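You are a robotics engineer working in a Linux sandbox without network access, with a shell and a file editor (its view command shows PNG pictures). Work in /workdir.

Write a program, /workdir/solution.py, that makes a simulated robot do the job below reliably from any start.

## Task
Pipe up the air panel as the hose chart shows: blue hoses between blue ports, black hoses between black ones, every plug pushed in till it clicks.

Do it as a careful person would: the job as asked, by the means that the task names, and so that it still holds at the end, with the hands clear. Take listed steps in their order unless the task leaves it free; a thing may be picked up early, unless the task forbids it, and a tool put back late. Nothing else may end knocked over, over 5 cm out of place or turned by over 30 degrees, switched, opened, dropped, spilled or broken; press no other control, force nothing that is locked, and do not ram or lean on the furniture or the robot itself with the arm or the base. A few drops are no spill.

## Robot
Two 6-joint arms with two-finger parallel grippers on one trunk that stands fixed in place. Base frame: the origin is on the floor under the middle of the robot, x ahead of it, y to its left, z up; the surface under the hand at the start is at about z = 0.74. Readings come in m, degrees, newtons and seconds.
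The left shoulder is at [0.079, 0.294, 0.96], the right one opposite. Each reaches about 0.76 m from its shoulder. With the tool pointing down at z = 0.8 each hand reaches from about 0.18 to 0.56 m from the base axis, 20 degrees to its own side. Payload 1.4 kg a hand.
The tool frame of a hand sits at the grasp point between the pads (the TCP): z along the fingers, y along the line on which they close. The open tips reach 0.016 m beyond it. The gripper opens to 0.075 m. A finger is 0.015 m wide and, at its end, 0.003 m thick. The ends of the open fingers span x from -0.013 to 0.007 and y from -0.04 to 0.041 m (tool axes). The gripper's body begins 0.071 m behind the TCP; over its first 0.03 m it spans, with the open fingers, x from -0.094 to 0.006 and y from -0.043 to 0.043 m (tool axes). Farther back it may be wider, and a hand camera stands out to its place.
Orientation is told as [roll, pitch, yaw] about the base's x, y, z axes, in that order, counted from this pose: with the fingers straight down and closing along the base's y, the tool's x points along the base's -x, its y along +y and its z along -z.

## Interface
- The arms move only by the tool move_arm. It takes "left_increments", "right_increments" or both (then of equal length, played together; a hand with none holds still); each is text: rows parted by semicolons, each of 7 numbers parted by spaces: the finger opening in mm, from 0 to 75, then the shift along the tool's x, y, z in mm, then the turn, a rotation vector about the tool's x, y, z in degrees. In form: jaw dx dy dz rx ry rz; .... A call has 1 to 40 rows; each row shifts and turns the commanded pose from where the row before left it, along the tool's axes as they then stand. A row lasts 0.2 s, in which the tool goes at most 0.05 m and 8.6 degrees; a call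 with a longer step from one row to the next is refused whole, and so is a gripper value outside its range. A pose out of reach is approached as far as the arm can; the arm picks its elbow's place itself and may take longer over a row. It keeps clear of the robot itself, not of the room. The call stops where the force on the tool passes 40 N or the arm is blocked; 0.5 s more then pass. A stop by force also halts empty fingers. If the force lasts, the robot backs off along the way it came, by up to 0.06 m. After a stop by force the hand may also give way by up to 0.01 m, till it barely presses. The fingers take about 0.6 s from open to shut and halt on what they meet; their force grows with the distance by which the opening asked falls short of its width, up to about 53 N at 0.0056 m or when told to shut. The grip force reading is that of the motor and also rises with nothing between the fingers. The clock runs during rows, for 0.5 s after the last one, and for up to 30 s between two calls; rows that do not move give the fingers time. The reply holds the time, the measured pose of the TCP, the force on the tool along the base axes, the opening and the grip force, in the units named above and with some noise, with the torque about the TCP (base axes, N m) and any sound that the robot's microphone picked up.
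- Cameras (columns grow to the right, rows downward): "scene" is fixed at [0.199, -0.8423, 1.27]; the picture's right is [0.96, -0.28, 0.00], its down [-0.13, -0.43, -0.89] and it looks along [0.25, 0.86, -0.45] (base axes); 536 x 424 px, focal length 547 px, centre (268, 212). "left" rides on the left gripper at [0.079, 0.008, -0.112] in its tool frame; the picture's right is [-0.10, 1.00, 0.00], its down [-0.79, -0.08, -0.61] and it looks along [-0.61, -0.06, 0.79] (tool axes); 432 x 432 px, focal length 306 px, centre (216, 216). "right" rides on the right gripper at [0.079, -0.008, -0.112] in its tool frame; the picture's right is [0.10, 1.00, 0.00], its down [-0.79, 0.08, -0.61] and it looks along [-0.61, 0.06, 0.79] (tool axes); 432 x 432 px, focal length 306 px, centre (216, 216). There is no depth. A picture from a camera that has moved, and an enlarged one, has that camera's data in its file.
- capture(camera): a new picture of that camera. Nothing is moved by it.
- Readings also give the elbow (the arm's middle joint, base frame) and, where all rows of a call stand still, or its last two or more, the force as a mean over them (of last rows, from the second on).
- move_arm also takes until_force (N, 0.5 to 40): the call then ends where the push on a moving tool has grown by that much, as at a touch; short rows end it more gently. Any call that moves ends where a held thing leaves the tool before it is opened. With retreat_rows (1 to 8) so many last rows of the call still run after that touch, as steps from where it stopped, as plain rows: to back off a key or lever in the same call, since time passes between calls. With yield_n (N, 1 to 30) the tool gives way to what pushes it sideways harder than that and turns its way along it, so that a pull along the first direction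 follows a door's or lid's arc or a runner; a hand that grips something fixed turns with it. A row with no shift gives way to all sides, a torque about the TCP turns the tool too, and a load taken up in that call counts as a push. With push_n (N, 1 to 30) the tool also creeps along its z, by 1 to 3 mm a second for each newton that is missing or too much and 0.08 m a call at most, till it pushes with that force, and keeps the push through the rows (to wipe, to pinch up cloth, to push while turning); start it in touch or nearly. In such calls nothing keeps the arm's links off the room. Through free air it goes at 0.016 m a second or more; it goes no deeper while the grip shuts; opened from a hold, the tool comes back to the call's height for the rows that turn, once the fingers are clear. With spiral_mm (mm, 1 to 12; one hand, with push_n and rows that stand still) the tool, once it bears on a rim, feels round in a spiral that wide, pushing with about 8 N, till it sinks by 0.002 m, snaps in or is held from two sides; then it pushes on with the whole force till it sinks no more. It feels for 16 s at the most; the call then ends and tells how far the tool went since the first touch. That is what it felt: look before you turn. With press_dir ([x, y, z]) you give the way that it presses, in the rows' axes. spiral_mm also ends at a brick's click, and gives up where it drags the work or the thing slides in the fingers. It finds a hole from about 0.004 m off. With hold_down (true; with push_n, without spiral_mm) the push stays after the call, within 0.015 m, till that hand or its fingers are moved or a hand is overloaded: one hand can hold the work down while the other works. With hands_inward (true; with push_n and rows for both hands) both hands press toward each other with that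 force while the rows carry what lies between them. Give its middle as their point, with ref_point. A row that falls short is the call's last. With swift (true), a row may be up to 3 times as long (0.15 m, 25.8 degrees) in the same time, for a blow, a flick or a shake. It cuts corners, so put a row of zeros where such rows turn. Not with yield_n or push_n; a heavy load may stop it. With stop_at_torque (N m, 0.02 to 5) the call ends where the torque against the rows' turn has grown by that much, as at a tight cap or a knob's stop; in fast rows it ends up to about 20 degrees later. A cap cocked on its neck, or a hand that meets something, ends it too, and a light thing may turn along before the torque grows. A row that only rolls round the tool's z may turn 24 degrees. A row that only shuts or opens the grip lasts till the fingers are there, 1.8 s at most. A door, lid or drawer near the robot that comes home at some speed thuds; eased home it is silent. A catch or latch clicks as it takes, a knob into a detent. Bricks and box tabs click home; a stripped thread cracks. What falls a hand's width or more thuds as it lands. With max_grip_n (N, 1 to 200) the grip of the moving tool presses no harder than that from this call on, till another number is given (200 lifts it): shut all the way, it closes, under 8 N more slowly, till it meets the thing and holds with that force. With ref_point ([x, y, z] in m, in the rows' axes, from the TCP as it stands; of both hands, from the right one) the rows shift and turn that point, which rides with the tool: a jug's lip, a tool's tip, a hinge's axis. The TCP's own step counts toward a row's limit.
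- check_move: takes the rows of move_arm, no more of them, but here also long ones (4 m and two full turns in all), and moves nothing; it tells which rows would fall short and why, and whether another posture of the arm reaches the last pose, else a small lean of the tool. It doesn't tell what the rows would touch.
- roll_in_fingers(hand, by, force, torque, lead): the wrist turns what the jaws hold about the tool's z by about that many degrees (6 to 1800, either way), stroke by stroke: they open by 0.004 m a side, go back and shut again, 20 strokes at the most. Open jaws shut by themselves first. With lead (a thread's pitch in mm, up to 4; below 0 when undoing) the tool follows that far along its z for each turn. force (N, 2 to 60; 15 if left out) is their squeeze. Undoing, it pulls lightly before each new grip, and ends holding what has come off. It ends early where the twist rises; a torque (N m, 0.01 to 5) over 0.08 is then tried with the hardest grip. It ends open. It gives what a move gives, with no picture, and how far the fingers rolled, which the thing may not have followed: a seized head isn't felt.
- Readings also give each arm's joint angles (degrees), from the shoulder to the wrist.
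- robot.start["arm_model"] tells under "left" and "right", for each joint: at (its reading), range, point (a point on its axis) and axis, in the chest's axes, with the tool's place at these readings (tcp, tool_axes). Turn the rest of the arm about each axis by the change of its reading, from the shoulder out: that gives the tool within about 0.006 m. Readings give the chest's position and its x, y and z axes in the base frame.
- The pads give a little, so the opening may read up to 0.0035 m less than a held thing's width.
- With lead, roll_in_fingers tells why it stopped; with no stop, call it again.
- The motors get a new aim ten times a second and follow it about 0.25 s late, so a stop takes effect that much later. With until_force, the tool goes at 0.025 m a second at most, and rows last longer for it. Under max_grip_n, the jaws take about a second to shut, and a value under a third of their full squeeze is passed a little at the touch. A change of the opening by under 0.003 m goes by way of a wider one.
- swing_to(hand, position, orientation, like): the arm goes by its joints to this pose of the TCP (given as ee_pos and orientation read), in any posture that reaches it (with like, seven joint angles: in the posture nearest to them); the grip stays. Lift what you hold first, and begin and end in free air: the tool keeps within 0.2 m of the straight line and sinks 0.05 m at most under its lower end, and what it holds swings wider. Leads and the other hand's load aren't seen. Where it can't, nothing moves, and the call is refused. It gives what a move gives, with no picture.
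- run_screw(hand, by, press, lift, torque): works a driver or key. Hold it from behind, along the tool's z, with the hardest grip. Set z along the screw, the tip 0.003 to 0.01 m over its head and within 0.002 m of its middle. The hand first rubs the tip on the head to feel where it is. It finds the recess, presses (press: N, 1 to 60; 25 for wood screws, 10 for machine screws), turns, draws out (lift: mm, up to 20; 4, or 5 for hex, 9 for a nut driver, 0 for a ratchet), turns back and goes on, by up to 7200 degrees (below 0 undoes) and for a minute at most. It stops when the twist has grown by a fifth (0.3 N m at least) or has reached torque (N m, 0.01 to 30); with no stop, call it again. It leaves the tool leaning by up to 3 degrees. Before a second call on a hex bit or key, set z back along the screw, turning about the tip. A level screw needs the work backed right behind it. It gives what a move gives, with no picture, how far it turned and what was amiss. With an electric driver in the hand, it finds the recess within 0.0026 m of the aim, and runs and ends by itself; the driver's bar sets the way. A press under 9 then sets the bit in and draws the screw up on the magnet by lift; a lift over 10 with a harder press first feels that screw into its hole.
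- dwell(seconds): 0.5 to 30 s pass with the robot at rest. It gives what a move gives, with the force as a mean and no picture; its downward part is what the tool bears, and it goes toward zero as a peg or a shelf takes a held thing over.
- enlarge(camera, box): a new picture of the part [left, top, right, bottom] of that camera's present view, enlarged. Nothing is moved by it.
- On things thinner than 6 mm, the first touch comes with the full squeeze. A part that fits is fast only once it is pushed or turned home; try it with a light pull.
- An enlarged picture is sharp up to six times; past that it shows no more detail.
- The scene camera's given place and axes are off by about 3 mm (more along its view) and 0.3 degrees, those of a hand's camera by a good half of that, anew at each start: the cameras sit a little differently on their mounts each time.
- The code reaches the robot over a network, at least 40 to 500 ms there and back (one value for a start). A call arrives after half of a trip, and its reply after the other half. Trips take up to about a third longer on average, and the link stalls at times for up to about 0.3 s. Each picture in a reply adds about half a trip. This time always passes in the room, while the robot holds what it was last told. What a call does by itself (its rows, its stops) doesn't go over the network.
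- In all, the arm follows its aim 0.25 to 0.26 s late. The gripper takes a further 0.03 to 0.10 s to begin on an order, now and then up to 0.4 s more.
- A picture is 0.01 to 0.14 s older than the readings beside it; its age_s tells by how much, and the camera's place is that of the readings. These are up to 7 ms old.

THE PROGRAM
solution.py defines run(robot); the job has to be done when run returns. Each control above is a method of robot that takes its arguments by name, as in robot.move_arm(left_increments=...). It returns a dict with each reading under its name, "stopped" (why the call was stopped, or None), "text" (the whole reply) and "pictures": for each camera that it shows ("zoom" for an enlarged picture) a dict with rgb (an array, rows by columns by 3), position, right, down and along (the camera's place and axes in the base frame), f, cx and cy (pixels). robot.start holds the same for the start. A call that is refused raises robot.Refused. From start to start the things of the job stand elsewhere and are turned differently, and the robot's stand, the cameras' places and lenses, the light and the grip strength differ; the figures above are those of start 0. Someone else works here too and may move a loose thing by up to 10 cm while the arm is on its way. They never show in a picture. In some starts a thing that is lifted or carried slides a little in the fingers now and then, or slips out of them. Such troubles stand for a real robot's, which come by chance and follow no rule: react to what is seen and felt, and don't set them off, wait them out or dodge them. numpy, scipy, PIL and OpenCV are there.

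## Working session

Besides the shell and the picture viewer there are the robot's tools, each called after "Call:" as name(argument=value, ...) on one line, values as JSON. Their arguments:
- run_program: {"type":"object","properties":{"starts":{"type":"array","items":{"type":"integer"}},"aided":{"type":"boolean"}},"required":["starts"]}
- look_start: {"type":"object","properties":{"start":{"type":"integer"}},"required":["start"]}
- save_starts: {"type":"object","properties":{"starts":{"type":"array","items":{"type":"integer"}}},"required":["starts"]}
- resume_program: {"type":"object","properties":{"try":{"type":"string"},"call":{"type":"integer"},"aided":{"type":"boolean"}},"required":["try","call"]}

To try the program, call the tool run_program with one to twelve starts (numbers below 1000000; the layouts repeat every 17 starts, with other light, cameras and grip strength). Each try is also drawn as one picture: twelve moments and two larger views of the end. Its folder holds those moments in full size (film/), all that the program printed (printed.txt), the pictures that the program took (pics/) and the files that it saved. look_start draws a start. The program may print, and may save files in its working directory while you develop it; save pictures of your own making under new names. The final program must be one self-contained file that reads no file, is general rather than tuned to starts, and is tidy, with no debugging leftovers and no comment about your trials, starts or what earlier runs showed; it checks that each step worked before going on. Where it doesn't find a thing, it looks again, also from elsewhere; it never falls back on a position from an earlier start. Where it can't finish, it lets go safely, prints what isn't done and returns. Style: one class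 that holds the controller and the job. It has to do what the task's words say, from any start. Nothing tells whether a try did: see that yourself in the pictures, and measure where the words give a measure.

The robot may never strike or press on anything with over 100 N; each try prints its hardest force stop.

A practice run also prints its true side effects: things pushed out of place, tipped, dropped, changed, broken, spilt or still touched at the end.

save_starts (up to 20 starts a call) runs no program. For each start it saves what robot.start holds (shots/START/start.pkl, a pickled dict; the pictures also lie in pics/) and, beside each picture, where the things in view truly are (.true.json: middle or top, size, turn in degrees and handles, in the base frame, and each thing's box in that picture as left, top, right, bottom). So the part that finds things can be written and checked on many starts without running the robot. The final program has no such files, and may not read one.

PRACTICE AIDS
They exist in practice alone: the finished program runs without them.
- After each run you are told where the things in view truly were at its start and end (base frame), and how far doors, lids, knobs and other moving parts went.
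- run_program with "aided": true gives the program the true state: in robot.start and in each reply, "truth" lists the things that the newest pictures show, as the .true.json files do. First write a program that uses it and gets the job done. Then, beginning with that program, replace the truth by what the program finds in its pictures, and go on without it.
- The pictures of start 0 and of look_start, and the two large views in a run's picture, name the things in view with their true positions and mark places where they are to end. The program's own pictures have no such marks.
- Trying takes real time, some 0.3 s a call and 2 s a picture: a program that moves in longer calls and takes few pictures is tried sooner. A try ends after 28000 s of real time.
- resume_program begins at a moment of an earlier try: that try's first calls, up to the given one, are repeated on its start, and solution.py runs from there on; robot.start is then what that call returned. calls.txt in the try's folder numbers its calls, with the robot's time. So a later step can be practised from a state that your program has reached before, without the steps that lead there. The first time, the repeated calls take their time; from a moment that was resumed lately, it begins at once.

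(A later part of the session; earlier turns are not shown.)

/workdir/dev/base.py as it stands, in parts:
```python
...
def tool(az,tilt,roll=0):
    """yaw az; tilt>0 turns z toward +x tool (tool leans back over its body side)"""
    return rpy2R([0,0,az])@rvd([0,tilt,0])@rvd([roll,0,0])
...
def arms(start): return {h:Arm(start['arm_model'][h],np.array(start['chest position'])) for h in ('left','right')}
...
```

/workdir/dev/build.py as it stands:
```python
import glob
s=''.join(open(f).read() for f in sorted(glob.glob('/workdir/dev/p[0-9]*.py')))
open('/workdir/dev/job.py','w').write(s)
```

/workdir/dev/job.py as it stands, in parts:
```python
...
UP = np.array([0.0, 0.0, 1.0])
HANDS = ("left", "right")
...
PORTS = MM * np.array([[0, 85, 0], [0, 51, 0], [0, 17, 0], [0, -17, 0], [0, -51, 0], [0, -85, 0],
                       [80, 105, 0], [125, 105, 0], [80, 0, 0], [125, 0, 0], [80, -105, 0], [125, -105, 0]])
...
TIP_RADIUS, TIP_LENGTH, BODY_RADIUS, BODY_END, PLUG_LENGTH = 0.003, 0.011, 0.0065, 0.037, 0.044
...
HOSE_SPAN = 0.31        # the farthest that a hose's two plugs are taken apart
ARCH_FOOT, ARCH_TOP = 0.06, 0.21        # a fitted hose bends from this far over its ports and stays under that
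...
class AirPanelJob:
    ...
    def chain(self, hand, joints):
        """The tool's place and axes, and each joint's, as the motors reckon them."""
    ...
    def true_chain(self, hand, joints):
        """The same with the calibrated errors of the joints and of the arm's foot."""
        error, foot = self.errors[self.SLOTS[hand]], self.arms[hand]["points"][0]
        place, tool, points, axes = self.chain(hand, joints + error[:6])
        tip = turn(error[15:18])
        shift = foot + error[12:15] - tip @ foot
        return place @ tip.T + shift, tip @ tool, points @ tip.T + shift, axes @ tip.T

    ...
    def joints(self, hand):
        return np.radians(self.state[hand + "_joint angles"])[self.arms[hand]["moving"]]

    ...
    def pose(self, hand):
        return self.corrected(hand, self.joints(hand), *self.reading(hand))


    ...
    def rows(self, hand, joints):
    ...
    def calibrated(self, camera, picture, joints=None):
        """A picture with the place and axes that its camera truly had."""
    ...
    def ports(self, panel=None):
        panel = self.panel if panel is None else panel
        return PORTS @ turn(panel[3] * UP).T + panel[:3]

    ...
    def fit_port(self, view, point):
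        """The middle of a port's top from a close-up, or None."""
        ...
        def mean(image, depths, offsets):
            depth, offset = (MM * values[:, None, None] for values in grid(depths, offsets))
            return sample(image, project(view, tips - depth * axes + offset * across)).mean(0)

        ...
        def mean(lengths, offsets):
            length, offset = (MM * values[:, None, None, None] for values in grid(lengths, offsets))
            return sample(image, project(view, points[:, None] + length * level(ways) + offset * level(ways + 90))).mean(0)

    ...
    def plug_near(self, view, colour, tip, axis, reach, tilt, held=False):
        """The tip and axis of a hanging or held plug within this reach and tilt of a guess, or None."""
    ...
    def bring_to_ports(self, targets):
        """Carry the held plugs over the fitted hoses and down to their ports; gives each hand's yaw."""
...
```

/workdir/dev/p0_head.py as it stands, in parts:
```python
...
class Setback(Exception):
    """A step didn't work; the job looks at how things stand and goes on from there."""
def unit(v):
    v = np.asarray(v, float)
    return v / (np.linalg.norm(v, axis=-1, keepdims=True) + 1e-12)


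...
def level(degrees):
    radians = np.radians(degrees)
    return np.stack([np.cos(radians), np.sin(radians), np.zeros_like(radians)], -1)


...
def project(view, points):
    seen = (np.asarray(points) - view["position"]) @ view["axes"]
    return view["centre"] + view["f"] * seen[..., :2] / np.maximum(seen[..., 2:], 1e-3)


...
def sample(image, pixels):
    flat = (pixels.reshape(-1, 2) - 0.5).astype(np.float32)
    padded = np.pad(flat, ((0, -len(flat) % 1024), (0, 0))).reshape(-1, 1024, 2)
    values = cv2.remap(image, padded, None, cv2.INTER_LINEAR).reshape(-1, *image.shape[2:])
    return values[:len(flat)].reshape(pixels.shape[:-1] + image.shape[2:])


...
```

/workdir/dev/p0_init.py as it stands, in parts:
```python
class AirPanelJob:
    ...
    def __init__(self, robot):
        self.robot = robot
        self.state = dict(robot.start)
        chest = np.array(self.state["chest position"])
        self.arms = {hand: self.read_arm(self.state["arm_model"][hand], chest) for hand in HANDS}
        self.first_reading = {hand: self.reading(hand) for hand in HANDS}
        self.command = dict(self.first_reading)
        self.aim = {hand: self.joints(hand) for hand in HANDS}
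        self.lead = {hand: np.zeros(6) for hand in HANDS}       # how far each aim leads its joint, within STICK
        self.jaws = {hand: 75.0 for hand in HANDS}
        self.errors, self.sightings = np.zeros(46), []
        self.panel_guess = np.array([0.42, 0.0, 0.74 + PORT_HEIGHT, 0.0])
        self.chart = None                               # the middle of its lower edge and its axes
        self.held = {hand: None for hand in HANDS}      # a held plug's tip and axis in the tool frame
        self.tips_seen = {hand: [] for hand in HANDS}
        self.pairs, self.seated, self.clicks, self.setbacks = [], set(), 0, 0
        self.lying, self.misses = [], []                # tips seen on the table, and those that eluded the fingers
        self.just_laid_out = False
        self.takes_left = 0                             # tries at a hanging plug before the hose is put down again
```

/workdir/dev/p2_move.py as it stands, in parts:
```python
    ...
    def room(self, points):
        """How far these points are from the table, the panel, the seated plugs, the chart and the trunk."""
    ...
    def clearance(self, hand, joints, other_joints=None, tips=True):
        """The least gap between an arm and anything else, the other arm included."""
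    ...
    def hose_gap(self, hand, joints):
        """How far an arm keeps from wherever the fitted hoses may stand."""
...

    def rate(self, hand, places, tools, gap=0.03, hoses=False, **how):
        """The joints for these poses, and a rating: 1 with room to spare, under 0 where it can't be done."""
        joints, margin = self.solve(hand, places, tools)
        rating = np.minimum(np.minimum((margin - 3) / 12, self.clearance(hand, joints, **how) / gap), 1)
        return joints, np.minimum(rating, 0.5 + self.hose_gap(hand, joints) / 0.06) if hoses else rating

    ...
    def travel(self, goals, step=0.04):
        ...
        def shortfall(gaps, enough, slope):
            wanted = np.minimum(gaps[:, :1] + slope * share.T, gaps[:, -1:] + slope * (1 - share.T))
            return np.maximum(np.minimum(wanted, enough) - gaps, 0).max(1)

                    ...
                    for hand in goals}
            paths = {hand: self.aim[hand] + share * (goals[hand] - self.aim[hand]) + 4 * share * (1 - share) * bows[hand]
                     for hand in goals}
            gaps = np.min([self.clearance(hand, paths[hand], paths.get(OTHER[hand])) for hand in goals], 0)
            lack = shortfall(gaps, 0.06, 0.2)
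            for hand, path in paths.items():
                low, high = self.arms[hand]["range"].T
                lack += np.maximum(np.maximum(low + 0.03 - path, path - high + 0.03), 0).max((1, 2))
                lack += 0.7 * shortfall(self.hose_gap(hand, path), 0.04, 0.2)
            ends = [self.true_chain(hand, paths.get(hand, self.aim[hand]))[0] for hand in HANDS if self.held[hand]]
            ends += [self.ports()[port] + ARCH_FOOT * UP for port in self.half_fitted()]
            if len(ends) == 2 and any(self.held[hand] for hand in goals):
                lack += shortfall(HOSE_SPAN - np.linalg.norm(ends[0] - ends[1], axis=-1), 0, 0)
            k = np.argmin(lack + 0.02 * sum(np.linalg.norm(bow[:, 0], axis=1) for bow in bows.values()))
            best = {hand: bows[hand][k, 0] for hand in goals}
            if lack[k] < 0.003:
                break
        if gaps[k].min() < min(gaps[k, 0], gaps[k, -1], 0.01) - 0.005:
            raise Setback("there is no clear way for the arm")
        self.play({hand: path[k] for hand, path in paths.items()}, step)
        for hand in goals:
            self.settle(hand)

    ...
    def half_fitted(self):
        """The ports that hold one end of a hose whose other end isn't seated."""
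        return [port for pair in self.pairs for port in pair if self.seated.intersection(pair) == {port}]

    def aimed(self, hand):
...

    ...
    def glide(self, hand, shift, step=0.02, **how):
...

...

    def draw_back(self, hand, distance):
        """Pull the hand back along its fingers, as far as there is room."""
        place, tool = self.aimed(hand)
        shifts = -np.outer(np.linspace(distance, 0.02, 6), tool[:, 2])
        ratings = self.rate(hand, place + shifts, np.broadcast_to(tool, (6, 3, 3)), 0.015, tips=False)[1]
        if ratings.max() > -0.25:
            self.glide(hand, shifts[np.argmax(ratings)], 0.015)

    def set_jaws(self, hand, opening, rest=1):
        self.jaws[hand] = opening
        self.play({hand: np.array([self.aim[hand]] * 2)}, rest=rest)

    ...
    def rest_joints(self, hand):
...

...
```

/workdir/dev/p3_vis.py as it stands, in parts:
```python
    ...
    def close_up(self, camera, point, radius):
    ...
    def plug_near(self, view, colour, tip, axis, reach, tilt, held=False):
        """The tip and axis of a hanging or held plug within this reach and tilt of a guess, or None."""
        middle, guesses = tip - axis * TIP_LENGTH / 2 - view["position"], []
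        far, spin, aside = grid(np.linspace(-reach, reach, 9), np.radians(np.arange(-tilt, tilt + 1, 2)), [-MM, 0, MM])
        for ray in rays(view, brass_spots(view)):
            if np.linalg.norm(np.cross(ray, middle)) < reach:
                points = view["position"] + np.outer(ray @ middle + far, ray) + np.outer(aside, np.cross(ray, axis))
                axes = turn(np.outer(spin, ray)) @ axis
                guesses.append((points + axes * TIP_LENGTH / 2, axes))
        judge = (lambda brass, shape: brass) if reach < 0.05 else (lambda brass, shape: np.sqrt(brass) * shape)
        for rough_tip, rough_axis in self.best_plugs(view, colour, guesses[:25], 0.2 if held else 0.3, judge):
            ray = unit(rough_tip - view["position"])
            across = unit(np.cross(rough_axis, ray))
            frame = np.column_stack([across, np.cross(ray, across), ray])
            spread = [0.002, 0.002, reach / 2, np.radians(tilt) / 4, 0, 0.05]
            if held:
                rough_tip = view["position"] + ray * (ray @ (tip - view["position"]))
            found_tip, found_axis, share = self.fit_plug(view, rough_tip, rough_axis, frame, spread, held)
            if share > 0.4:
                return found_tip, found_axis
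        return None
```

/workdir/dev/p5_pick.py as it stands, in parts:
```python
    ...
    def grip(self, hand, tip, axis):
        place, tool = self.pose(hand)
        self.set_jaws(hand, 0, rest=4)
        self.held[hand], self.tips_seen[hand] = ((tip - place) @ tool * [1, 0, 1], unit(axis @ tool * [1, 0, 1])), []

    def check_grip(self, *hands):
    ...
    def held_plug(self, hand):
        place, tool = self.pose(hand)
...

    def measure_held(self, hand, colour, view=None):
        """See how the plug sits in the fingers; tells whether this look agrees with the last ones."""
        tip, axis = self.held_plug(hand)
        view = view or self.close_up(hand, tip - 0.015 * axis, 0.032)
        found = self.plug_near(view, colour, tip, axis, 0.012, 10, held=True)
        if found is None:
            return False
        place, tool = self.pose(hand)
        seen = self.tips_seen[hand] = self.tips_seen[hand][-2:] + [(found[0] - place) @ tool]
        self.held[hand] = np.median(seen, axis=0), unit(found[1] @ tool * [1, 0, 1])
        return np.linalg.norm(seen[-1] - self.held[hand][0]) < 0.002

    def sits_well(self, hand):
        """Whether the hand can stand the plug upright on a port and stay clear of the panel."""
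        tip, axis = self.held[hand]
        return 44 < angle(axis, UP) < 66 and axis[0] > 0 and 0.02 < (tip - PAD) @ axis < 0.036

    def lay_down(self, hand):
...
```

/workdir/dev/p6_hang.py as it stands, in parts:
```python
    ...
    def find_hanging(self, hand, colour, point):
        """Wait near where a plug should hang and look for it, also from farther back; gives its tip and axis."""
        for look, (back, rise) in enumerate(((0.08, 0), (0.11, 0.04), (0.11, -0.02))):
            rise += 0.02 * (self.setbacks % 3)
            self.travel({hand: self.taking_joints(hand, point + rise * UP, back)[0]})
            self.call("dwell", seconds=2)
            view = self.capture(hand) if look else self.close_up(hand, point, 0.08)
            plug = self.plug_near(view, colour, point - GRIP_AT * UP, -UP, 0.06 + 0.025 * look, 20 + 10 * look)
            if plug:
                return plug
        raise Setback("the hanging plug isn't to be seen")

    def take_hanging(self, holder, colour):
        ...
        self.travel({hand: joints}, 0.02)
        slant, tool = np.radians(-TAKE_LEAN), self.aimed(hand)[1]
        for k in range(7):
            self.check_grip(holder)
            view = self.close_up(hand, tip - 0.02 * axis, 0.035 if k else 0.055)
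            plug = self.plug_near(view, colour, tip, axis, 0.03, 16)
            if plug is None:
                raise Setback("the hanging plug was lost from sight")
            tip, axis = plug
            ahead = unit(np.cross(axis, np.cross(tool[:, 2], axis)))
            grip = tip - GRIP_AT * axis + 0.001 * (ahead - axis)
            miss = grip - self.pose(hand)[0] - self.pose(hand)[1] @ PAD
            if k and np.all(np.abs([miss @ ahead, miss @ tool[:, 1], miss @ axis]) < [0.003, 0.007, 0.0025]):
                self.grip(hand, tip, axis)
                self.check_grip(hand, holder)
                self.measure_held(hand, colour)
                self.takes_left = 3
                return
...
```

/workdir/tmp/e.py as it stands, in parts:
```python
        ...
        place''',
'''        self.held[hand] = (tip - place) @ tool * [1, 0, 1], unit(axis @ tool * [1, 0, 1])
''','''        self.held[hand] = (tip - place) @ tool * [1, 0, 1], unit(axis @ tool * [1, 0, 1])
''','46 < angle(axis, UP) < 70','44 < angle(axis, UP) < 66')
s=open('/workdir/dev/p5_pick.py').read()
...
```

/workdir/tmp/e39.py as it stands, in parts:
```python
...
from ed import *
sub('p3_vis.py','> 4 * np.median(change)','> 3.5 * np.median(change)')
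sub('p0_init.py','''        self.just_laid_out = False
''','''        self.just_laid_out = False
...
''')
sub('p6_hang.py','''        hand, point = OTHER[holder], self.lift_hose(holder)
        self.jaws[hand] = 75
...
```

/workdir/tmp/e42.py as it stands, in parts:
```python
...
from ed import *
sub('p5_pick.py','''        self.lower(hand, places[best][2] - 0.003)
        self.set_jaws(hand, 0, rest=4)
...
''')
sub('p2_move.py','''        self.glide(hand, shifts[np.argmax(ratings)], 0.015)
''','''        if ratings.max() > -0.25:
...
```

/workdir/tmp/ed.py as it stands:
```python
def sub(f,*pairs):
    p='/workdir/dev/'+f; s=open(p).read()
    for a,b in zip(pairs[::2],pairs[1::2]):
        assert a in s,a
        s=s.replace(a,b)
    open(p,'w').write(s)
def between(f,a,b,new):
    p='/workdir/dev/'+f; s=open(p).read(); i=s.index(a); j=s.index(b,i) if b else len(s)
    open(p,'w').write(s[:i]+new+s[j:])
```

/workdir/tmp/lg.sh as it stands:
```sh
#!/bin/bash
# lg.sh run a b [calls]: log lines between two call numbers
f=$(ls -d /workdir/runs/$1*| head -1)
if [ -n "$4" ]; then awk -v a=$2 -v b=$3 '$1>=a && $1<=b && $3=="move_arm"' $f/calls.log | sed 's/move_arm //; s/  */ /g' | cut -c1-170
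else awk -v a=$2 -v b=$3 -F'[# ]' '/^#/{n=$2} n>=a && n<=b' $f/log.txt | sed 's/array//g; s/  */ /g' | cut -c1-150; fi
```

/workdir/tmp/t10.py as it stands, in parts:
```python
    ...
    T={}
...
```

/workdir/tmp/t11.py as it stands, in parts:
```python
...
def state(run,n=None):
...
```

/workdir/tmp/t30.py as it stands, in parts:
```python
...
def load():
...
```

```bash
cd /workdir/tmp; cat > t42.py <<'E'
from t11 import *
D=pickle.load(open('held.pkl','rb')); out=[]
class J(AirPanelJob):
    def fit_plug(s,*a,**k):
        r=super().fit_plug(*a,**k); s.last=r; return r
for g in D:
    r=R(); r.start=g['start']; j=J(r); j.errors=g['errors']; h=g['hand']; rows=[]
    t0=np.median([l[1] for l in g['looks'][:3]],0) if g['looks'] else None
    for (n,c,p,q,T),tip,ang in g['looks']:
        v=j.calibrated(c,p,q); pl,tool=j.true_chain(h,q)[:2]
        # tool pose from the camera
        j.last=None; a=np.array([np.cos(np.radians(ang)),0,np.sin(np.radians(ang))])
        f=j.plug_near(v,g['colour'],pl+tool@t0,tool@a,.012,10,held=True)
        if f is None: rows.append((n,np.nan,0,0,0)); continue
        d=np.linalg.norm(f[0]-v['position']); ac=unit(np.cross(f[1],v['position']-f[0]))
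        # contrast at the body's sides
        dep=np.linspace(.012,.0165,7)[:,None]; con=[]
        for sg in(-1,1):
            i,o=(sample(v['rgb'],project(v,f[0]-dep*f[1]+sg*rr*ac)) for rr in (.0058,.0072)); con.append(np.linalg.norm(i-o,axis=1))
        rows.append((n,d*1000,j.last[2],np.median(con[0]),np.median(con[1])))
    out.append((g['run'][-3:],h,g['colour'],np.array(rows)))
pickle.dump(out,open('held2.pkl','wb'))
E
time python3 t42.py; cat > t43.py <<'E'
import pickle,numpy as np
out=pickle.load(open('held2.pkl','rb')); A=[]
for run,h,col,r in out:
    if len(r)<3: continue
    good=r[(r[:,2]>.75)]
    if len(good)<2: print(run,h,col,'few good',np.round(r[:6,1:3].ravel(),2)); continue
    ref=np.median(good[:,1]); A+=[(x[1]-ref,x[2],min(x[3],x[4]),col=='blue',k) for k,x in enumerate(r)]
A=np.array(A); print('none',np.isnan(A[:,0]).sum(),len(A)); A=A[~np.isnan(A[:,0])]
for name,c,bins in(('share',1,[.4,.5,.6,.7,.75,.8,.85,.9,.95,1.01]),('contrast',2,[0,10,20,30,50,80,120,500]),('look',4,[0,1,2,3,4,50])):
  for b in (0,1):
    print(name,'blue' if b else 'black',*['%g:n%d m%.1f s%.1f x%.0f |'%(lo,m.sum(),np.median(A[m,0]),np.sqrt(np.mean(A[m,0]**2)),abs(A[m,0]).max()) for lo,hi in zip(bins,bins[1:]) for m in [(A[:,c]>=lo)&(A[:,c]<hi)&(A[:,3]==b)] if m.any()])
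E
python3 t43.py
```

```text
172 left blue few good [160.07   1.   161.92   0.66 158.38   0.68 158.56   0.69 159.41   0.61
 158.4    0.71]
185 right blue few good [145.63   1.      nan   0.      nan   0.   144.11   0.44]
193 right blue few good [151.13   1.      nan   0.   149.96   0.47 150.28   0.53    nan   0.
    nan   0.  ]
none 69 782
share black 0.4:n22 m2.1 s7.7 x13 | 0.5:n35 m-6.1 s8.8 x16 | 0.6:n24 m-2.8 s7.9 x25 | 0.7:n10 m-0.4 s5.7 x16 | 0.75:n15 m-0.2 s2.4 x4 | 0.8:n43 m0.0 s2.0 x5 | 0.85:n135 m0.1 s0.8 x4 | 0.9:n18 m-0.4 s0.8 x2 | 0.95:n105 m-0.1 s1.0 x5 |
share blue 0.4:n10 m1.5 s4.7 x13 | 0.5:n8 m-1.2 s4.0 x9 | 0.6:n13 m-1.8 s2.0 x3 | 0.7:n9 m-0.2 s1.7 x4 | 0.75:n10 m0.1 s1.9 x4 | 0.8:n23 m0.0 s1.7 x5 | 0.85:n119 m0.0 s0.6 x2 | 0.9:n17 m-0.0 s1.1 x3 | 0.95:n97 m-0.0 s0.8 x4 |
contrast black 0:n32 m-0.4 s6.0 x16 | 10:n34 m-0.7 s5.6 x16 | 20:n29 m-0.3 s5.6 x15 | 30:n33 m-0.5 s7.4 x25 | 50:n25 m0.0 s2.9 x9 | 80:n20 m0.2 s3.9 x14 | 120:n234 m0.0 s1.9 x11 |
contrast blue 0:n1 m-3.5 s3.5 x3 | 10:n7 m-0.9 s6.2 x13 | 20:n9 m-0.6 s1.9 x3 | 30:n29 m-0.6 s2.0 x6 | 50:n41 m0.0 s1.4 x5 | 80:n60 m0.0 s0.9 x4 | 120:n159 m0.0 s0.8 x4 |
look black 0:n70 m-0.0 s1.2 x5 | 1:n70 m-0.3 s3.4 x25 | 2:n70 m0.1 s2.1 x10 | 3:n69 m0.1 s1.5 x11 | 4:n128 m-0.4 s6.2 x16 |
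look blue 0:n63 m0.2 s0.9 x4 | 1:n62 m-0.2 s0.6 x2 | 2:n59 m0.1 s1.3 x6 | 3:n61 m-0.0 s1.0 x4 | 4:n61 m-0.1 s2.6 x13 |
real	0m22.568s
user	0m22.574s
sys	0m0.432s
```

```bash
cd /workdir/tmp; rm held.pkl; cat > t44.py <<'E'
from t11 import *
import re
class J(AirPanelJob):
    def fit_outline(s,*a,**k):
        r=super().fit_outline(*a,**k); s.sh=max(s.sh,r[2]); return r
out=[]
for d in sorted(glob.glob('/workdir/runs/030_*')):
    run=d.split('/')[-1]; j,rec=state(run); j.__class__=J; V={v[0]:v for v in rec['V']}; seq={}
    for l in open(d+'/log.txt'):
        m=re.match(r'#(\d+) t\d+\s+port \(array\(\[(.*?)\]',l)
        if m and int(m[1]) in V:
            n,c,p,q,T=V[int(m[1])]; v=j.calibrated(c,p,q); pt=np.array(m[2].split(','),float); k=np.argmin(np.linalg.norm(j.ports()-pt,axis=1)); P=j.ports()[k]
            j.sh=0; ray=unit(pt-v['position']); f=j.fit_port(v,pt+ray*(ray@(P-pt)))
            if f is not None: seq.setdefault(k,[]).append((n,(f-P)@ray*1000,j.sh,np.linalg.norm(np.cross(f-P,ray))*1000))
    out+=[(run[-3:],k,np.array(r)) for k,r in seq.items()]
pickle.dump(out,open('port2.pkl','wb'))
E
time python3 t44.py; cat > t45.py <<'E'
import pickle,numpy as np
out=pickle.load(open('port2.pkl','rb')); A=np.array([(x[1],x[2],k%2,x[1]-np.median(r[:,1]),x[3],k) for run,k,r in out for x in r])
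bins=[.4,.5,.6,.7,.8,.9,1.01]
for b in (0,1):
    print('black' if b else 'blue',*['%g:n%d m%.1f s%.1f x%.0f in%.1f lat%.1f|'%(lo,m.sum(),np.median(A[m,0]),np.std(A[m,0]),abs(A[m,0]).max(),np.std(A[m,3]),A[m,4].mean()) for lo,hi in zip(bins,bins[1:]) for m in [(A[:,1]>=lo)&(A[:,1]<hi)&(A[:,2]==b)] if m.any()])
for k in range(12): m=A[:,5]==k; print(k,m.sum(),'mean %.1f sd %.1f share %.2f'%(A[m,0].mean(),A[m,0].std(),A[m,1].mean()))
E
python3 t45.py
```

```text
blue 0.4:n4 m0.8 s2.1 x4 in0.9 lat1.3| 0.5:n9 m-0.5 s2.1 x5 in1.2 lat1.4| 0.6:n8 m1.6 s3.1 x6 in1.0 lat1.6| 0.7:n17 m0.7 s0.8 x2 in0.9 lat1.5| 0.8:n70 m0.3 s1.1 x3 in0.6 lat1.5| 0.9:n90 m0.3 s1.4 x4 in0.7 lat1.6|
black 0.4:n2 m-3.3 s1.8 x5 in2.4 lat2.4| 0.5:n11 m-0.3 s1.7 x4 in1.7 lat1.3| 0.6:n28 m-0.3 s1.3 x4 in1.3 lat0.9| 0.7:n55 m1.0 s1.8 x4 in1.7 lat1.1| 0.8:n161 m0.9 s1.6 x7 in1.0 lat1.6| 0.9:n36 m1.8 s1.8 x6 in1.0 lat1.6|
0 38 mean 0.6 sd 1.6 share 0.95
1 28 mean 1.0 sd 1.8 share 0.89
2 42 mean 0.1 sd 1.2 share 0.87
3 31 mean 1.6 sd 2.3 share 0.87
4 36 mean 1.3 sd 1.1 share 0.80
5 146 mean 1.1 sd 1.9 share 0.77
6 26 mean 0.8 sd 1.4 share 0.93
7 27 mean 0.9 sd 1.6 share 0.83
8 29 mean 0.6 sd 1.2 share 0.75
9 34 mean 0.8 sd 0.8 share 0.84
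10 27 mean -0.5 sd 1.4 share 0.87
11 27 mean 0.1 sd 0.8 share 0.83
real	0m11.474s
user	0m11.208s
sys	0m0.378s
```

```bash
cd /workdir; cat > tmp/e50.py <<'E'
import sys; sys.path.insert(0,'/workdir/tmp')
from ed import *
sub('p3_vis.py','''        """The tip and axis of a hanging or held plug within this reach and tilt of a guess, or None."""''',
'''        """The fit of a hanging or held plug within this reach and tilt of a guess, or None."""''')
sub('p3_vis.py','''            found_tip, found_axis, share = self.fit_plug(view, rough_tip, rough_axis, frame, spread, held)
            if share > 0.4:
                return found_tip, found_axis
''','''            fit = self.fit_plug(view, rough_tip, rough_axis, frame, spread, held)
            if fit[2] > 0.4:
                return fit
''')
between('p5_pick.py','    def measure_held','    def sits_well','''    def measure_held(self, hand, colour, view=None):
        """See how the plug sits in the fingers; tells whether it was seen."""
        tip, axis = self.held_plug(hand)
        view = view or self.close_up(hand, tip - 0.015 * axis, 0.032)
        fit = self.plug_near(view, colour, tip, axis, 0.012, 10, held=True)
        if fit is None:
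            return False
        eye, (place, tool) = view["position"], self.pose(hand)
        # Only an outline that is clear all round tells the plug's distance and slant.
        if fit[2] > 0.84:
            self.tip_distances[hand].append(np.linalg.norm(fit[0] - eye))
            axis = fit[1]
        distance = np.median(self.tip_distances[hand][-3:] or np.linalg.norm(tip - eye))
        self.held[hand] = (eye + distance * unit(fit[0] - eye) - place) @ tool, unit(axis @ tool * [1, 0, 1])
        return True

''')
sub('p5_pick.py','''        self.held[hand], self.tips_seen[hand] = ((tip - place) @ tool * [1, 0, 1], unit(axis @ tool * [1, 0, 1])), []
''','''        self.held[hand] = (tip - place) @ tool * [1, 0, 1], unit(axis @ tool * [1, 0, 1])
        self.tip_distances[hand] = []
''')
sub('p0_init.py','''        self.tips_seen = {hand: [] for hand in HANDS}''','''        self.tip_distances = {hand: [] for hand in HANDS}       # from the hand's camera, as clear looks told''')
sub('p6_hang.py','''            if plug:
                return plug
''','''            if plug:
                return plug[:2]
''')
sub('p6_hang.py','''            tip, axis = plug
''','''            tip, axis, _ = plug
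''')
E
python3 tmp/e50.py; grep -n "^150 \|^149 " runs/030_start182/calls.log runs/030_start182/text.log runs/030_start182/full.log | cut -c1-1200; tmp/lg.sh 030_start182 145 156; cat runs/031*/calls.log | cut -c1-200 | head -40
```

```text
runs/030_start182/calls.log:149:149 273.5 enlarge 
runs/030_start182/calls.log:150:150 279.3 move_arm | l [0.521 0.204 1.091] lag [ 93.4 175.9  49.7] F [4.8, -0.9, 3.0] w 11.3 | r [ 0.523 -0.052  1.152] lag [  8.4  13.7 113.5] F [3.3, 0.9, 1.2] w 11.3 
runs/030_start182/text.log:102:150 {"left joints allow a turn about the tool's z of": '[70.0, -160.0]', "right joints allow a turn about the tool's z of": '[110.0, -120.0]', 'stops so far': '1, the hardest at 367 N', 'stopped in row 23 (left hand)': 'the force on the tool passed its limit at 367 N (the readings are from after the stop); the commanded pose is now the measured one'}
runs/030_start182/full.log:143:150 t: 279.3
#147 t271 hanging c [0.392 0.161 0.892] err [-4.8 3.4 2.5] tilt 1/2 moved [0.6 0. 0.3]
#148 t274 grip right c [0.392 0.161 0.892] err [-4.8 3.4 2.5] tilt 1/2 w 0.0113
#149 t274 held right True tip [23.3 -0. 24.3] ang 30.3 side -0.0 out 26.3 off -1.1 c [0.391 0.161 0.893] err [-6. 3.2 2.5] tilt 2/2
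#149 t274 STEP (0, 8) held ['left', 'right'] seated [1, 9]
#150 t279 LAG 205 ['bring_to_ports', 'bring_to_ports', 'travel'] ('left', 'aim', ([34., 4., 99., 20., 80., -5.]), 'is', ([ 18., 4., 91., 27., 94., -43
#150 t279 !! move_arm stopped in row 23 (left hand): the force on the tool passed its limit at 367 N (the readings are from after the stop); the comma
FEED blue: a move was stopped in row 23 (left hand): the force on the tool passed its limit at 367 N (the readings are from after the stop); the comma
#150 t279 STEP (0, 8) held ['left', 'right'] seated [1, 9]
#152 t286 at ports {'left': 0, 'right': 8} {'left': -47, 'right': 12}
#153 t286 held left False tip [17.4 2.6 37.8] ang 39.9 side 0.0 out 29.9 off 8.7 c [0.45 0.02 0.865] err [-3.1 1.4 4.5] tilt 2/11
#155 t288 port (([0.4442, 0.0148, 0.797 ]), ([ 2.8, -3.8, 0.2]))
#155 t288 held left True tip [17.9 5.1 41.6] ang 39.8 side 0.0 out 32.7 off 11.3 c [0.445 0.018 0.834] err [-1.3 -0.2 0.3] tilt 0/10
150 273.7 capture 
151 273.7 capture 
152 273.7 capture 
153 279.1 move_arm | l [0.484 0.242 1.193] lag [-1.3  2.   5.2] F [-5.1, 2.1, -4.3] w 11.4 | r [0.497 0.057 1.092] lag [ 1.1  1.3 -3.7] F [0.3, 1.2, -4.6] w 11.5 
154 279.1 capture 
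155 279.1 capture 
156 279.1 capture 
157 282.2 move_arm | l [0.515 0.234 1.145] lag [ 3.5 -8.7 12.8] F [-5.9, -2.3, -3.4] w 11.4 | r [ 0.517 -0.006  1.147] lag [ -2.1   5.7 -14. ] F [1.5, 4.2, -6.8] w 11.5 
158 282.2 capture 
159 282.2 capture 
160 282.2 capture 
161 284.3 move_arm | l [0.524 0.214 1.127] lag [  6.3 -19.3  19.1] F [-7.0, -6.5, 0.9] w 11.3 | r [ 0.519 -0.029  1.15 ] lag [ -4.2   8.5 -26.3] F [2.1, 7.9, -8.4] w 11.5 
162 284.3 capture 
163 284.3 capture 
164 284.3 capture 
165 286.3 move_arm | l [0.529 0.193 1.111] lag [  9.4 -23.5  24.5] F [-6.8, -6.8, 3.3] w 11.3 | r [ 0.519 -0.046  1.15 ] lag [ -6.9  10.9 -30.1] F [8.5, 12.0, -3.8] w 11.5 
166 286.3 capture 
167 286.3 capture 
168 286.3 capture 
169 288.6 move_arm | l [0.524 0.173 1.093] lag [  8.7 -18.5  22.7] F [-6.4, -4.7, 2.3] w 11.4 | r [ 0.523 -0.059  1.149] lag [ -5.2  10.8 -24.3] F [8.0, 11.4, -2.7] w 11.5 
170 288.6 capture 
171 288.6 capture 
172 288.6 capture 
```

```bash
cd /workdir; cat > tmp/e51.py <<'E'
import sys; sys.path.insert(0,'/workdir/tmp')
from ed import *
sub('p2_move.py','''            ends = [self.true_chain(hand, paths.get(hand, self.aim[hand]))[0] for hand in HANDS if self.held[hand]]
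            ends += [self.ports()[port] + ARCH_FOOT * UP for port in self.half_fitted()]
            if len(ends) == 2 and any(self.held[hand] for hand in goals):
                lack += shortfall(HOSE_SPAN - np.linalg.norm(ends[0] - ends[1], axis=-1), 0, 0)
''','''            slack = self.hose_slack(paths) + 0 * gaps
            lack += 2 * shortfall(slack, 0.1, 0.15)
''')
sub('p2_move.py','''        if gaps[k].min() < min(gaps[k, 0], gaps[k, -1], 0.01) - 0.005:
            raise Setback("there is no clear way for the arm")
''','''        if max(shortfall(gaps, 0.01, 0)[k], shortfall(slack, 0.05, 0)[k]) > 0.005:
            raise Setback("there is no clear way for the arm")
''')
sub('p2_move.py','''    def rate(self, hand''','''    def hose_slack(self, joints):
        """How much farther the ends of the held hose could part with the arms at these joints."""
        ends = [self.ports()[port] + ARCH_FOOT * UP for port in self.half_fitted()]
        for hand in filter(self.held.get, HANDS):
            (place, tool, _, _), (tip, axis) = self.true_chain(hand, joints.get(hand, self.aim[hand])), self.held[hand]
            ends.append(place + tool @ (tip - (TIP_LENGTH + ARCH_FOOT) * axis))
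        return HOSE_SPAN - np.linalg.norm(ends[0] - ends[1], axis=-1) if len(ends) == 2 else 1.0

    def rate(self, hand''')
E
python3 tmp/e51.py; python3 dev/build.py; cat > tmp/t46.py <<'E'
from t11 import *
import re,sys
class Stop(Exception): pass
class J(AirPanelJob):
    def play(s,paths,*a,**k): s.paths=paths; raise Stop
for d in sorted(glob.glob('/workdir/runs/030_*'))[int(sys.argv[1]):int(sys.argv[2])]:
    run=d.split('/')[-1]; j,rec=state(run); j.__class__=J
    for l in open(d+'/log.txt'):
        m=re.match(r"#(\d+) t\d+ STEP \((\d+), (\d+)\) held \['left', 'right'\]",l)
        if not m: continue
        j.__dict__.update(rec['snaps'][int(m[1])]); free=sorted((int(m[2]),int(m[3])),key=lambda p:-PORTS[p,1]); j.paths=None
        try: j.bring_to_ports(dict(zip(HANDS,free)))
        except Stop: pass
        except Setback as e: print(run[-3:],m[1],e); continue
        P=j.paths; sl=j.hose_slack(P); cl=j.clearance('left',P['left'],P['right']); hg=min(j.hose_gap(h,P[h]).min() for h in HANDS)
        print(run[-3:],m[1],free,'slack',(sl[::3]*1000).round().astype(int),'clear %.0f hose %.0f'%(cl.min()*1000,hg*1000))
E
cd tmp; python3 t46.py 6 10
```

```text
178 61 [1, 9] slack [ -1  38  63  81 100 124 151 173 175] clear 33 hose 948
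178 135 [0, 8] slack [  2  97 137 127 106  99 115 151 193] clear 46 hose 28
178 217 [3, 11] slack [  6  54  99 138 169 187 190 178 157] clear 38 hose 36
178 282 [2, 10] slack [ -6 119 171 152 124 112 119 139 164] clear 55 hose 30
178 366 [7, 5] slack [ 10 116 157 152 135 122 112 102  83] clear 29 hose 29
178 443 [6, 4] slack [ -8  66 117 144 155 158 158 152 135] clear 74 hose 34
180 58 [1, 9] slack [  7  41  69  95 120 144 165 178 175] clear 33 hose 948
180 135 [0, 8] slack [ 13 142 192 162 126 113 126 159 193] clear 43 hose 23
180 206 [3, 11] slack [  2  40  78 114 145 167 177 172 157] clear 35 hose 34
180 290 [2, 10] slack [ 10 112 147 137 119 112 118 137 164] clear 68 hose 14
180 375 [7, 5] slack [ 21  75 108 119 118 121 131 130  83] clear 22 hose 38
180 477 [6, 4] slack [ 13 164 244 205 159 138 138 145 135] clear 35 hose 12
182 63 [1, 9] slack [ 15  49  70  87 105 128 154 174 175] clear 35 hose 948
182 149 [0, 8] slack [  1 100 144 135 113 106 119 153 193] clear 46 hose 30
182 150 [0, 8] slack [ 69  93 109 121 132 144 158 175 193] clear 46 hose 30
182 231 [3, 11] slack [ 13 121 171 165 141 127 129 144 157] clear 37 hose 35
182 304 [2, 10] slack [  3 138 210 194 163 152 160 171 164] clear 54 hose 30
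182 391 [7, 5] slack [ 19 126 185 193 175 157 140 119  83] clear 36 hose 13
182 516 [6, 4] slack [ -8 121 188 170 129 104 102 118 135] clear 51 hose 28
182 530 [6, 4] slack [  1 121 153 125  99  96 116 147 135] clear 75 hose 34
185 58 [1, 9] slack [  8  41  77 115 151 181 198 196 175] clear 41 hose 948
185 141 [0, 8] slack [ 16 132 198 193 164 146 147 167 193] clear 46 hose 31
185 210 [3, 11] slack [ 17  70 103 120 131 139 148 156 157] clear 40 hose 35
185 290 [2, 10] slack [ 12 162 195 145 109 102 120 149 164] clear 58 hose 26
185 353 [7, 5] slack [ 11 106 162 180 175 160 140 115  83] clear 34 hose 41
185 456 [6, 4] slack [ 12  98 143 153 150 146 146 146 135] clear 74 hose 34
```

```bash
cd /workdir; sed -i 's/shortfall(slack, 0.1, 0.15)/shortfall(slack, 0.13, 0.2)/' dev/p2_move.py; python3 dev/build.py; (cd tmp; python3 t46.py 8 9); for x in 171:281 176:313 186:305 193:297; do r=${x%:*}; n=${x#*:}; grep "^$n " runs/030_start$r/text.log | cut -c1-600; tmp/lg.sh 030_start$r $((n-3)) $n | tail -4; tmp/lg.sh 030_start$r $((n-2)) $n c; done
```

```text
182 63 [1, 9] slack [ 15  75 115 144 170 196 215 211 175] clear 35 hose 948
182 149 [0, 8] slack [  1 100 166 185 175 162 161 173 193] clear 46 hose 30
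182 150 [0, 8] slack [ 69  97 122 142 158 171 181 189 193] clear 46 hose 30
182 231 [3, 11] slack [ 13 111 165 174 160 147 144 150 157] clear 37 hose 35
182 304 [2, 10] slack [  3 138 210 194 163 152 160 171 164] clear 54 hose 30
182 391 [7, 5] slack [ 19 111 165 182 174 158 139 116  83] clear 36 hose 13
182 516 [6, 4] slack [ -8  63 108 128 132 132 132 134 135] clear 76 hose 28
182 530 [6, 4] slack [  1  81 133 152 148 138 133 135 135] clear 70 hose 34
281 {'left hand out of reach, approached as far as the arm can': "row 28 (row 28: the arm can't take that pose from this posture; short by 0.032 m and 4.0 degrees)", "left joints allow a turn about the tool's z of": '[0.0, 0.0]'}
#278 t604 pushed left True calls 6 gap [-0.4 0.4 7.7] true miss (ahead,left) [0.3 0.6] tilt 2
#281 t615 LAG 251 ['seat', 'park', 'travel'] ('left', 'aim', ([ -2., -32., 84., 60., 90., -6.]), 'is', ([ 59., -45., 86., 8., 127., 3.]))
EJECT blue: a move was out of reach
279 605.9 | l [ 0.39 -0.058 0.812] lag [ 5.3 -3.8 5.1] F [-0.7, 0.0, 2.4] w 27.5 
280 607.9 | l [ 0.357 -0.054 0.826] lag [ 3.1 -5.4 0.1] F [3.2, -4.7, -2.8] w 27.5 
281 615.0 | l [0.204 0.231 1.48 ] lag [-85. -80.3 221.7] F [1.3, 0.2, 2.9] w 27.5 
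313 {'left hand out of reach, approached as far as the arm can': "row 3 (row 3: the arm would meet the robot's body; short by 0.003 m and 0.0 degrees)", "left joints allow a turn about the tool's z of": '[140.0, 0.0]', 'stops so far': '1, the hardest at 40 N'}
#311 t676 pushed left True calls 7 gap [-0.6 0.5 6.6] true miss (ahead,left) [-0.5 0.2] tilt 1
#313 t680 LAG 78 ['let_go', 'draw_back', 'glide'] ('left', 'aim', ([ 64., -8., 150., -8., 118., 27.]), 'is', ([ 57., 13., 144., -27., 111., 21.]))
EJECT blue: a move was out of reach
312 678.1 | l [0.327 0.006 0.816] lag [ 3.5 -3.5 4.5] F [-2.4, 1.7, 2.2] w 27.6 
313 679.7 | l [0.305 0.014 0.827] lag [ 55.2 -32.4 -44.3] F [2.8, -3.0, -3.4] w 27.6 
305 {'left hand out of reach, approached as far as the arm can': "row 3 (row 3: the arm would meet the robot's body; short by 0.007 m and 0.0 degrees)", "left joints allow a turn about the tool's z of": '[150.0, 0.0]', 'stops so far': '1, the hardest at 40 N'}
#303 t592 pushed left True calls 6 gap [0.7 0.1 8.6] true miss (ahead,left) [-1. 0.6] tilt 2
#305 t596 LAG 82 ['let_go', 'draw_back', 'glide'] ('left', 'aim', ([ 70., 6., 134., -1., 126., 37.]), 'is', ([ 62., 22., 129., -17., 119., 29.]))
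EJECT blue: a move was out of reach
304 594.1 | l [ 0.334 -0.042 0.812] lag [ 1.5 -5. 2.3] F [-0.7, -0.3, 2.6] w 27.4 
305 595.5 | l [ 0.316 -0.038 0.822] lag [ 60.3 -30.2 -46.5] F [3.4, -5.3, -3.6] w 27.4 
297 {'left hand out of reach, approached as far as the arm can': "row 4 (row 4: the arm would meet the robot's body; short by 0.012 m and 0.0 degrees)", "left joints allow a turn about the tool's z of": '[140.0, 0.0]'}
#295 t531 pushed left True calls 7 gap [-0.2 0.7 6.9] true miss (ahead,left) [-2.2 0.4] tilt 2
#297 t534 LAG 73 ['let_go', 'draw_back', 'glide'] ('left', 'aim', ([ 64., -8., 153., -14., 118., 25.]), 'is', ([ 57., 12., 146., -31., 112., 19.]))
EJECT blue: a move was out of reach
296 532.3 | l [0.329 0.006 0.814] lag [ 1.1 -5.9 4.1] F [-1.2, 0.5, 2.4] w 27.6 
297 533.6 | l [0.305 0.019 0.827] lag [ 53.2 -32.2 -38.9] F [3.4, -2.0, -4.2] w 27.6 
```

```bash
cd /workdir; cat > tmp/e52.py <<'E'
import sys; sys.path.insert(0,'/workdir/tmp')
from ed import *
between('p2_move.py','    def draw_back','    def set_jaws','''    def draw_back(self, hand, distance):
        """Pull the hand back along its fingers; more steeply, or less far, where there is no room."""
        (place, tool), rises = self.aimed(hand), np.array([0, 0.3, 0.6])
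        lengths = np.linspace(0.02, distance, 7)[:, None]
        shifts = lengths[..., None] * unit(np.outer(rises, UP) - tool[:, 2])
        ratings = self.rate(hand, place + shifts, np.broadcast_to(tool, (7, 3, 3, 3)), 0.015, tips=False)[1]
        merit = np.minimum(np.minimum.accumulate(ratings), 0.6) + 3 * lengths - 0.1 * rises
        if merit.max() > -0.2:
            self.glide(hand, shifts.reshape(-1, 3)[merit.argmax()], 0.015)

''')
sub('p2_move.py','''                lack += 0.7 * shortfall(self.hose_gap(hand, path), 0.04, 0.2)
''','''                lack += 0.7 * shortfall(self.hose_gap(hand, path), 0.04, 0.2)
                points = self.chain(hand, path)[2]
                lack += shortfall(level(np.degrees(path[..., 0])) ... , 0.1, 0.2)
''')
E
python3 - <<'E'
import sys; sys.path.insert(0,'/workdir/tmp')
from t11 import *
j,rec=state('030_start171')
for h in HANDS:
    print(j.arms[h]['points'].round(3), j.arms[h]['axes'].round(2), np.degrees(j.arms[h]['at']))
for q in ([59,-45,86,8,127,3],[57,13,144,-27,111,21],np.degrees(j.rest_joints('left'))):
    p,T,P,A=j.chain('left',np.radians(q)); print(p,P[3],P[4],A[1], np.cross(A[1],UP)@(P[4]-P[0]))
E
for x in 176:186 180:255 186:172 186:424 186:493 186:520; do r=${x%:*}; n=${x#*:}; echo == $x; tmp/lg.sh 030_start$r $((n-9)) $n | grep -v LAG | tail -3; tmp/lg.sh 030_start$r $((n-4)) $n c; done
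```

```text
[[0.06  0.3   0.919]
 [0.078 0.29  0.96 ]
 [0.125 0.264 1.218]
 [0.346 0.142 1.218]
 [0.381 0.123 1.145]
 [0.347 0.142 1.109]] [[ 0.    0.   -1.  ]
 [ 0.48  0.88  0.  ]
 [ 0.48  0.88  0.  ]
 [ 0.48  0.88  0.  ]
 [ 0.88 -0.48  0.01]
 [-0.01  0.    1.  ]] [28.87 11.91 91.82 75.79 90.2  28.3 ]
[[ 0.06  -0.3    0.919]
 [ 0.077 -0.289  0.96 ]
 [ 0.146 -0.245  1.211]
 [ 0.359 -0.11   1.219]
 [ 0.393 -0.088  1.146]
 [ 0.36  -0.109  1.11 ]] [[ 0.    0.    1.  ]
 [-0.54  0.84  0.  ]
 [-0.54  0.84  0.  ]
 [-0.54  0.84  0.  ]
 [-0.84 -0.54 -0.01]
 [ 0.01  0.   -1.  ]] [32.47 18.14 83.73 77.61 90.11 31.96]
[0.2137 0.2349 1.4744] [0.0337 0.3437 1.3709] [0.0492 0.3181 1.4493] [0.8571 0.5152 0.    ] -0.02122756847822415
[0.3068 0.0024 0.8327] [0.1855 0.1067 1.0151] [0.2303 0.0379 0.9978] [0.8386 0.5448 0.    ] 0.3124407801399398
[0.2952 0.363  1.0406] [0.2894 0.3607 1.285 ] [0.3411 0.3746 1.2203] [-0.2568  0.9665  0.    ] 0.2907526473419396
== 176:186
#186 t384 !! move_arm stopped in row 1 (right hand): the force on the tool passed its limit at 40 N (the readings are from after the stop); the comman
EJECT black: a move was stopped in row 1 (right hand): the force on the tool passed its limit at 40 N (the readings are from after the stop); the comm
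182 378.7 | r [ 0.354 -0.245 0.764] lag [-2. 3.3 2.6] F [-1.5, -0.2, 3.3] w 29.9 
183 380.1 | r [ 0.355 -0.245 0.761] lag [-1.5 3.2 2.6] F [-2.9, -0.2, 4.1] w 29.9 
184 381.3 | r [ 0.355 -0.245 0.758] lag [-1.1 3. 3.3] F [-3.0, 0.2, 5.3] w 29.9 
185 382.6 | r [ 0.355 -0.246 0.757] lag [-0.8 2.8 4.7] F [-10.5, -0.6, 27.0] w 29.4 
186 383.8 | r [ 0.358 -0.246 0.758] lag [2. 2. 6.] F [1.7, -1.8, 6.9] w 11.7 
== 180:255
#255 t498 !! move_arm stopped in row 1 (left hand): the force on the tool passed its limit at 40 N (the readings are from after the stop); the command
EJECT blue: a move was stopped in row 1 (left hand): the force on the tool passed its limit at 40 N (the readings are from after the stop); the comman
251 493.5 | l [0.293 0.268 0.76 ] lag [-1.8 -1.7 1.1] F [-2.1, -1.4, 2.2] w 27.7 
252 494.7 | l [0.293 0.269 0.757] lag [-1.5 -1.3 1. ] F [-2.1, -1.2, 3.5] w 27.7 
253 495.9 | l [0.293 0.268 0.756] lag [-1.6 -1.3 2.6] F [-0.6, -0.2, 12.9] w 27.7 
254 497.1 | l [0.293 0.268 0.757] lag [-1.4 -1.9 5.9] F [-0.8, 1.9, 24.0] w 27.6 
255 498.1 | l [0.293 0.267 0.759] lag [-1.9 -2.4 7.9] F [-1.0, 2.1, 7.6] w 18.5 
== 186:172
#172 t314 !! move_arm stopped in row 1 (right hand): the force on the tool passed its limit at 40 N (the readings are from after the stop); the comman
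EJECT black: a move was stopped in row 1 (right hand): the force on the tool passed its limit at 40 N (the readings are from after the stop); the comm
168 310.0 | r [ 0.307 -0.315 0.761] lag [-0.7 2.1 0.3] F [-2.1, 1.1, 1.7] w 28.3 
169 311.1 | r [ 0.308 -0.315 0.758] lag [0. 2.6 0.2] F [-2.4, 2.2, 3.0] w 28.3 
170 312.2 | r [ 0.308 -0.315 0.758] lag [-0.1 2.2 2.8] F [-2.5, 1.2, 8.5] w 28.3 
171 313.3 | r [ 0.307 -0.315 0.758] lag [-0.5 2.2 5.9] F [0.7, -0.5, 17.9] w 28.2 
172 314.2 | r [ 0.306 -0.315 0.759] lag [-1.5 2.6 7.3] F [-0.8, -0.6, 2.8] w 21.7 
== 186:424
#424 t827 !! move_arm stopped in row 2 (left hand): the force on the tool passed its limit at 48 N (the readings are from after the stop); the command
STOPPER blue: a move was stopped in row 2 (left hand): the force on the tool passed its limit at 48 N (the readings are from after the stop); the comm
420 822.8 | l [0.276 0.193 0.762] lag [-1. 0.4 -1. ] F [0.1, -0.6, 4.2] w 30.3 
421 823.8 | l [0.278 0.193 0.762] lag [-1.3 -0.3 -1.9] F [1.0, 2.5, -4.7] w 30.3 
422 825.1 | l [0.279 0.193 0.761] lag [0.7 0.2 0.6] F [-0.6, -1.0, 3.0] w 30.3 
423 826.2 | l [0.278 0.194 0.757] lag [-0.9 0.7 -0.1] F [-1.8, -0.1, 9.4] w 29.9 
424 827.4 | l [0.277 0.193 0.757] lag [-1.9 -0.2 3.4] F [-3.2, 0.3, 12.2] w 29.8 
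== 186:493
#488 t952 NOTE lay_out 20
#493 t964 !! move_arm stopped in row 1 (left hand): the force on the tool passed its limit at 40 N (the readings are from after the stop); the command
STOPPER blue: a move was stopped in row 1 (left hand): the force on the tool passed its limit at 40 N (the readings are from after the stop); the comm
489 959.2 | l [0.237 0.262 0.798] lag [-3.3 -1.1 4.2] F [0.4, 1.1, 3.2] w 34.6 
490 960.8 | l [0.241 0.265 0.759] lag [-2.3 -0.1 1.7] F [0.4, -0.8, 2.8] w 34.6 
491 961.9 | l [0.241 0.265 0.756] lag [-2.9 0.7 1.9] F [-0.7, -0.8, 10.5] w 34.6 
492 963.0 | l [0.241 0.266 0.756] lag [-2.6 1. 4.1] F [0.8, -4.5, 19.8] w 34.6 
493 963.9 | l [0.243 0.266 0.757] lag [-1.1 1.7 5.6] F [0.1, -1.3, 2.3] w 17.3 
== 186:520
#514 t1004 NOTE lay_out 17
#520 t1017 !! move_arm stopped in row 1 (left hand): the force on the tool passed its limit at 40 N (the readings are from after the stop); the comman
STOPPER blue: a move was stopped in row 1 (left hand): the force on the tool passed its limit at 40 N (the readings are from after the stop); the comm
516 1012.7 | l [0.231 0.293 0.761] lag [-1.6 -1.2 0.5] F [-0.2, -0.9, 3.1] w 34.6 
517 1013.8 | l [0.232 0.293 0.758] lag [-1.3 -1.2 0.7] F [-0.3, -0.5, 2.3] w 34.6 
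518 1015.1 | l [0.232 0.294 0.757] lag [-1.2 -0.5 2.1] F [-0.9, -1.8, 9.9] w 34.5 
519 1016.2 | l [0.23 0.294 0.756] lag [-2.7 -0.3 4.1] F [1.5, -3.7, 19.6] w 34.5 
520 1017.2 | l [0.232 0.294 0.757] lag [-1.4 0.1 5.3] F [4.4, -3.2, 4.4] w 15.1 
```

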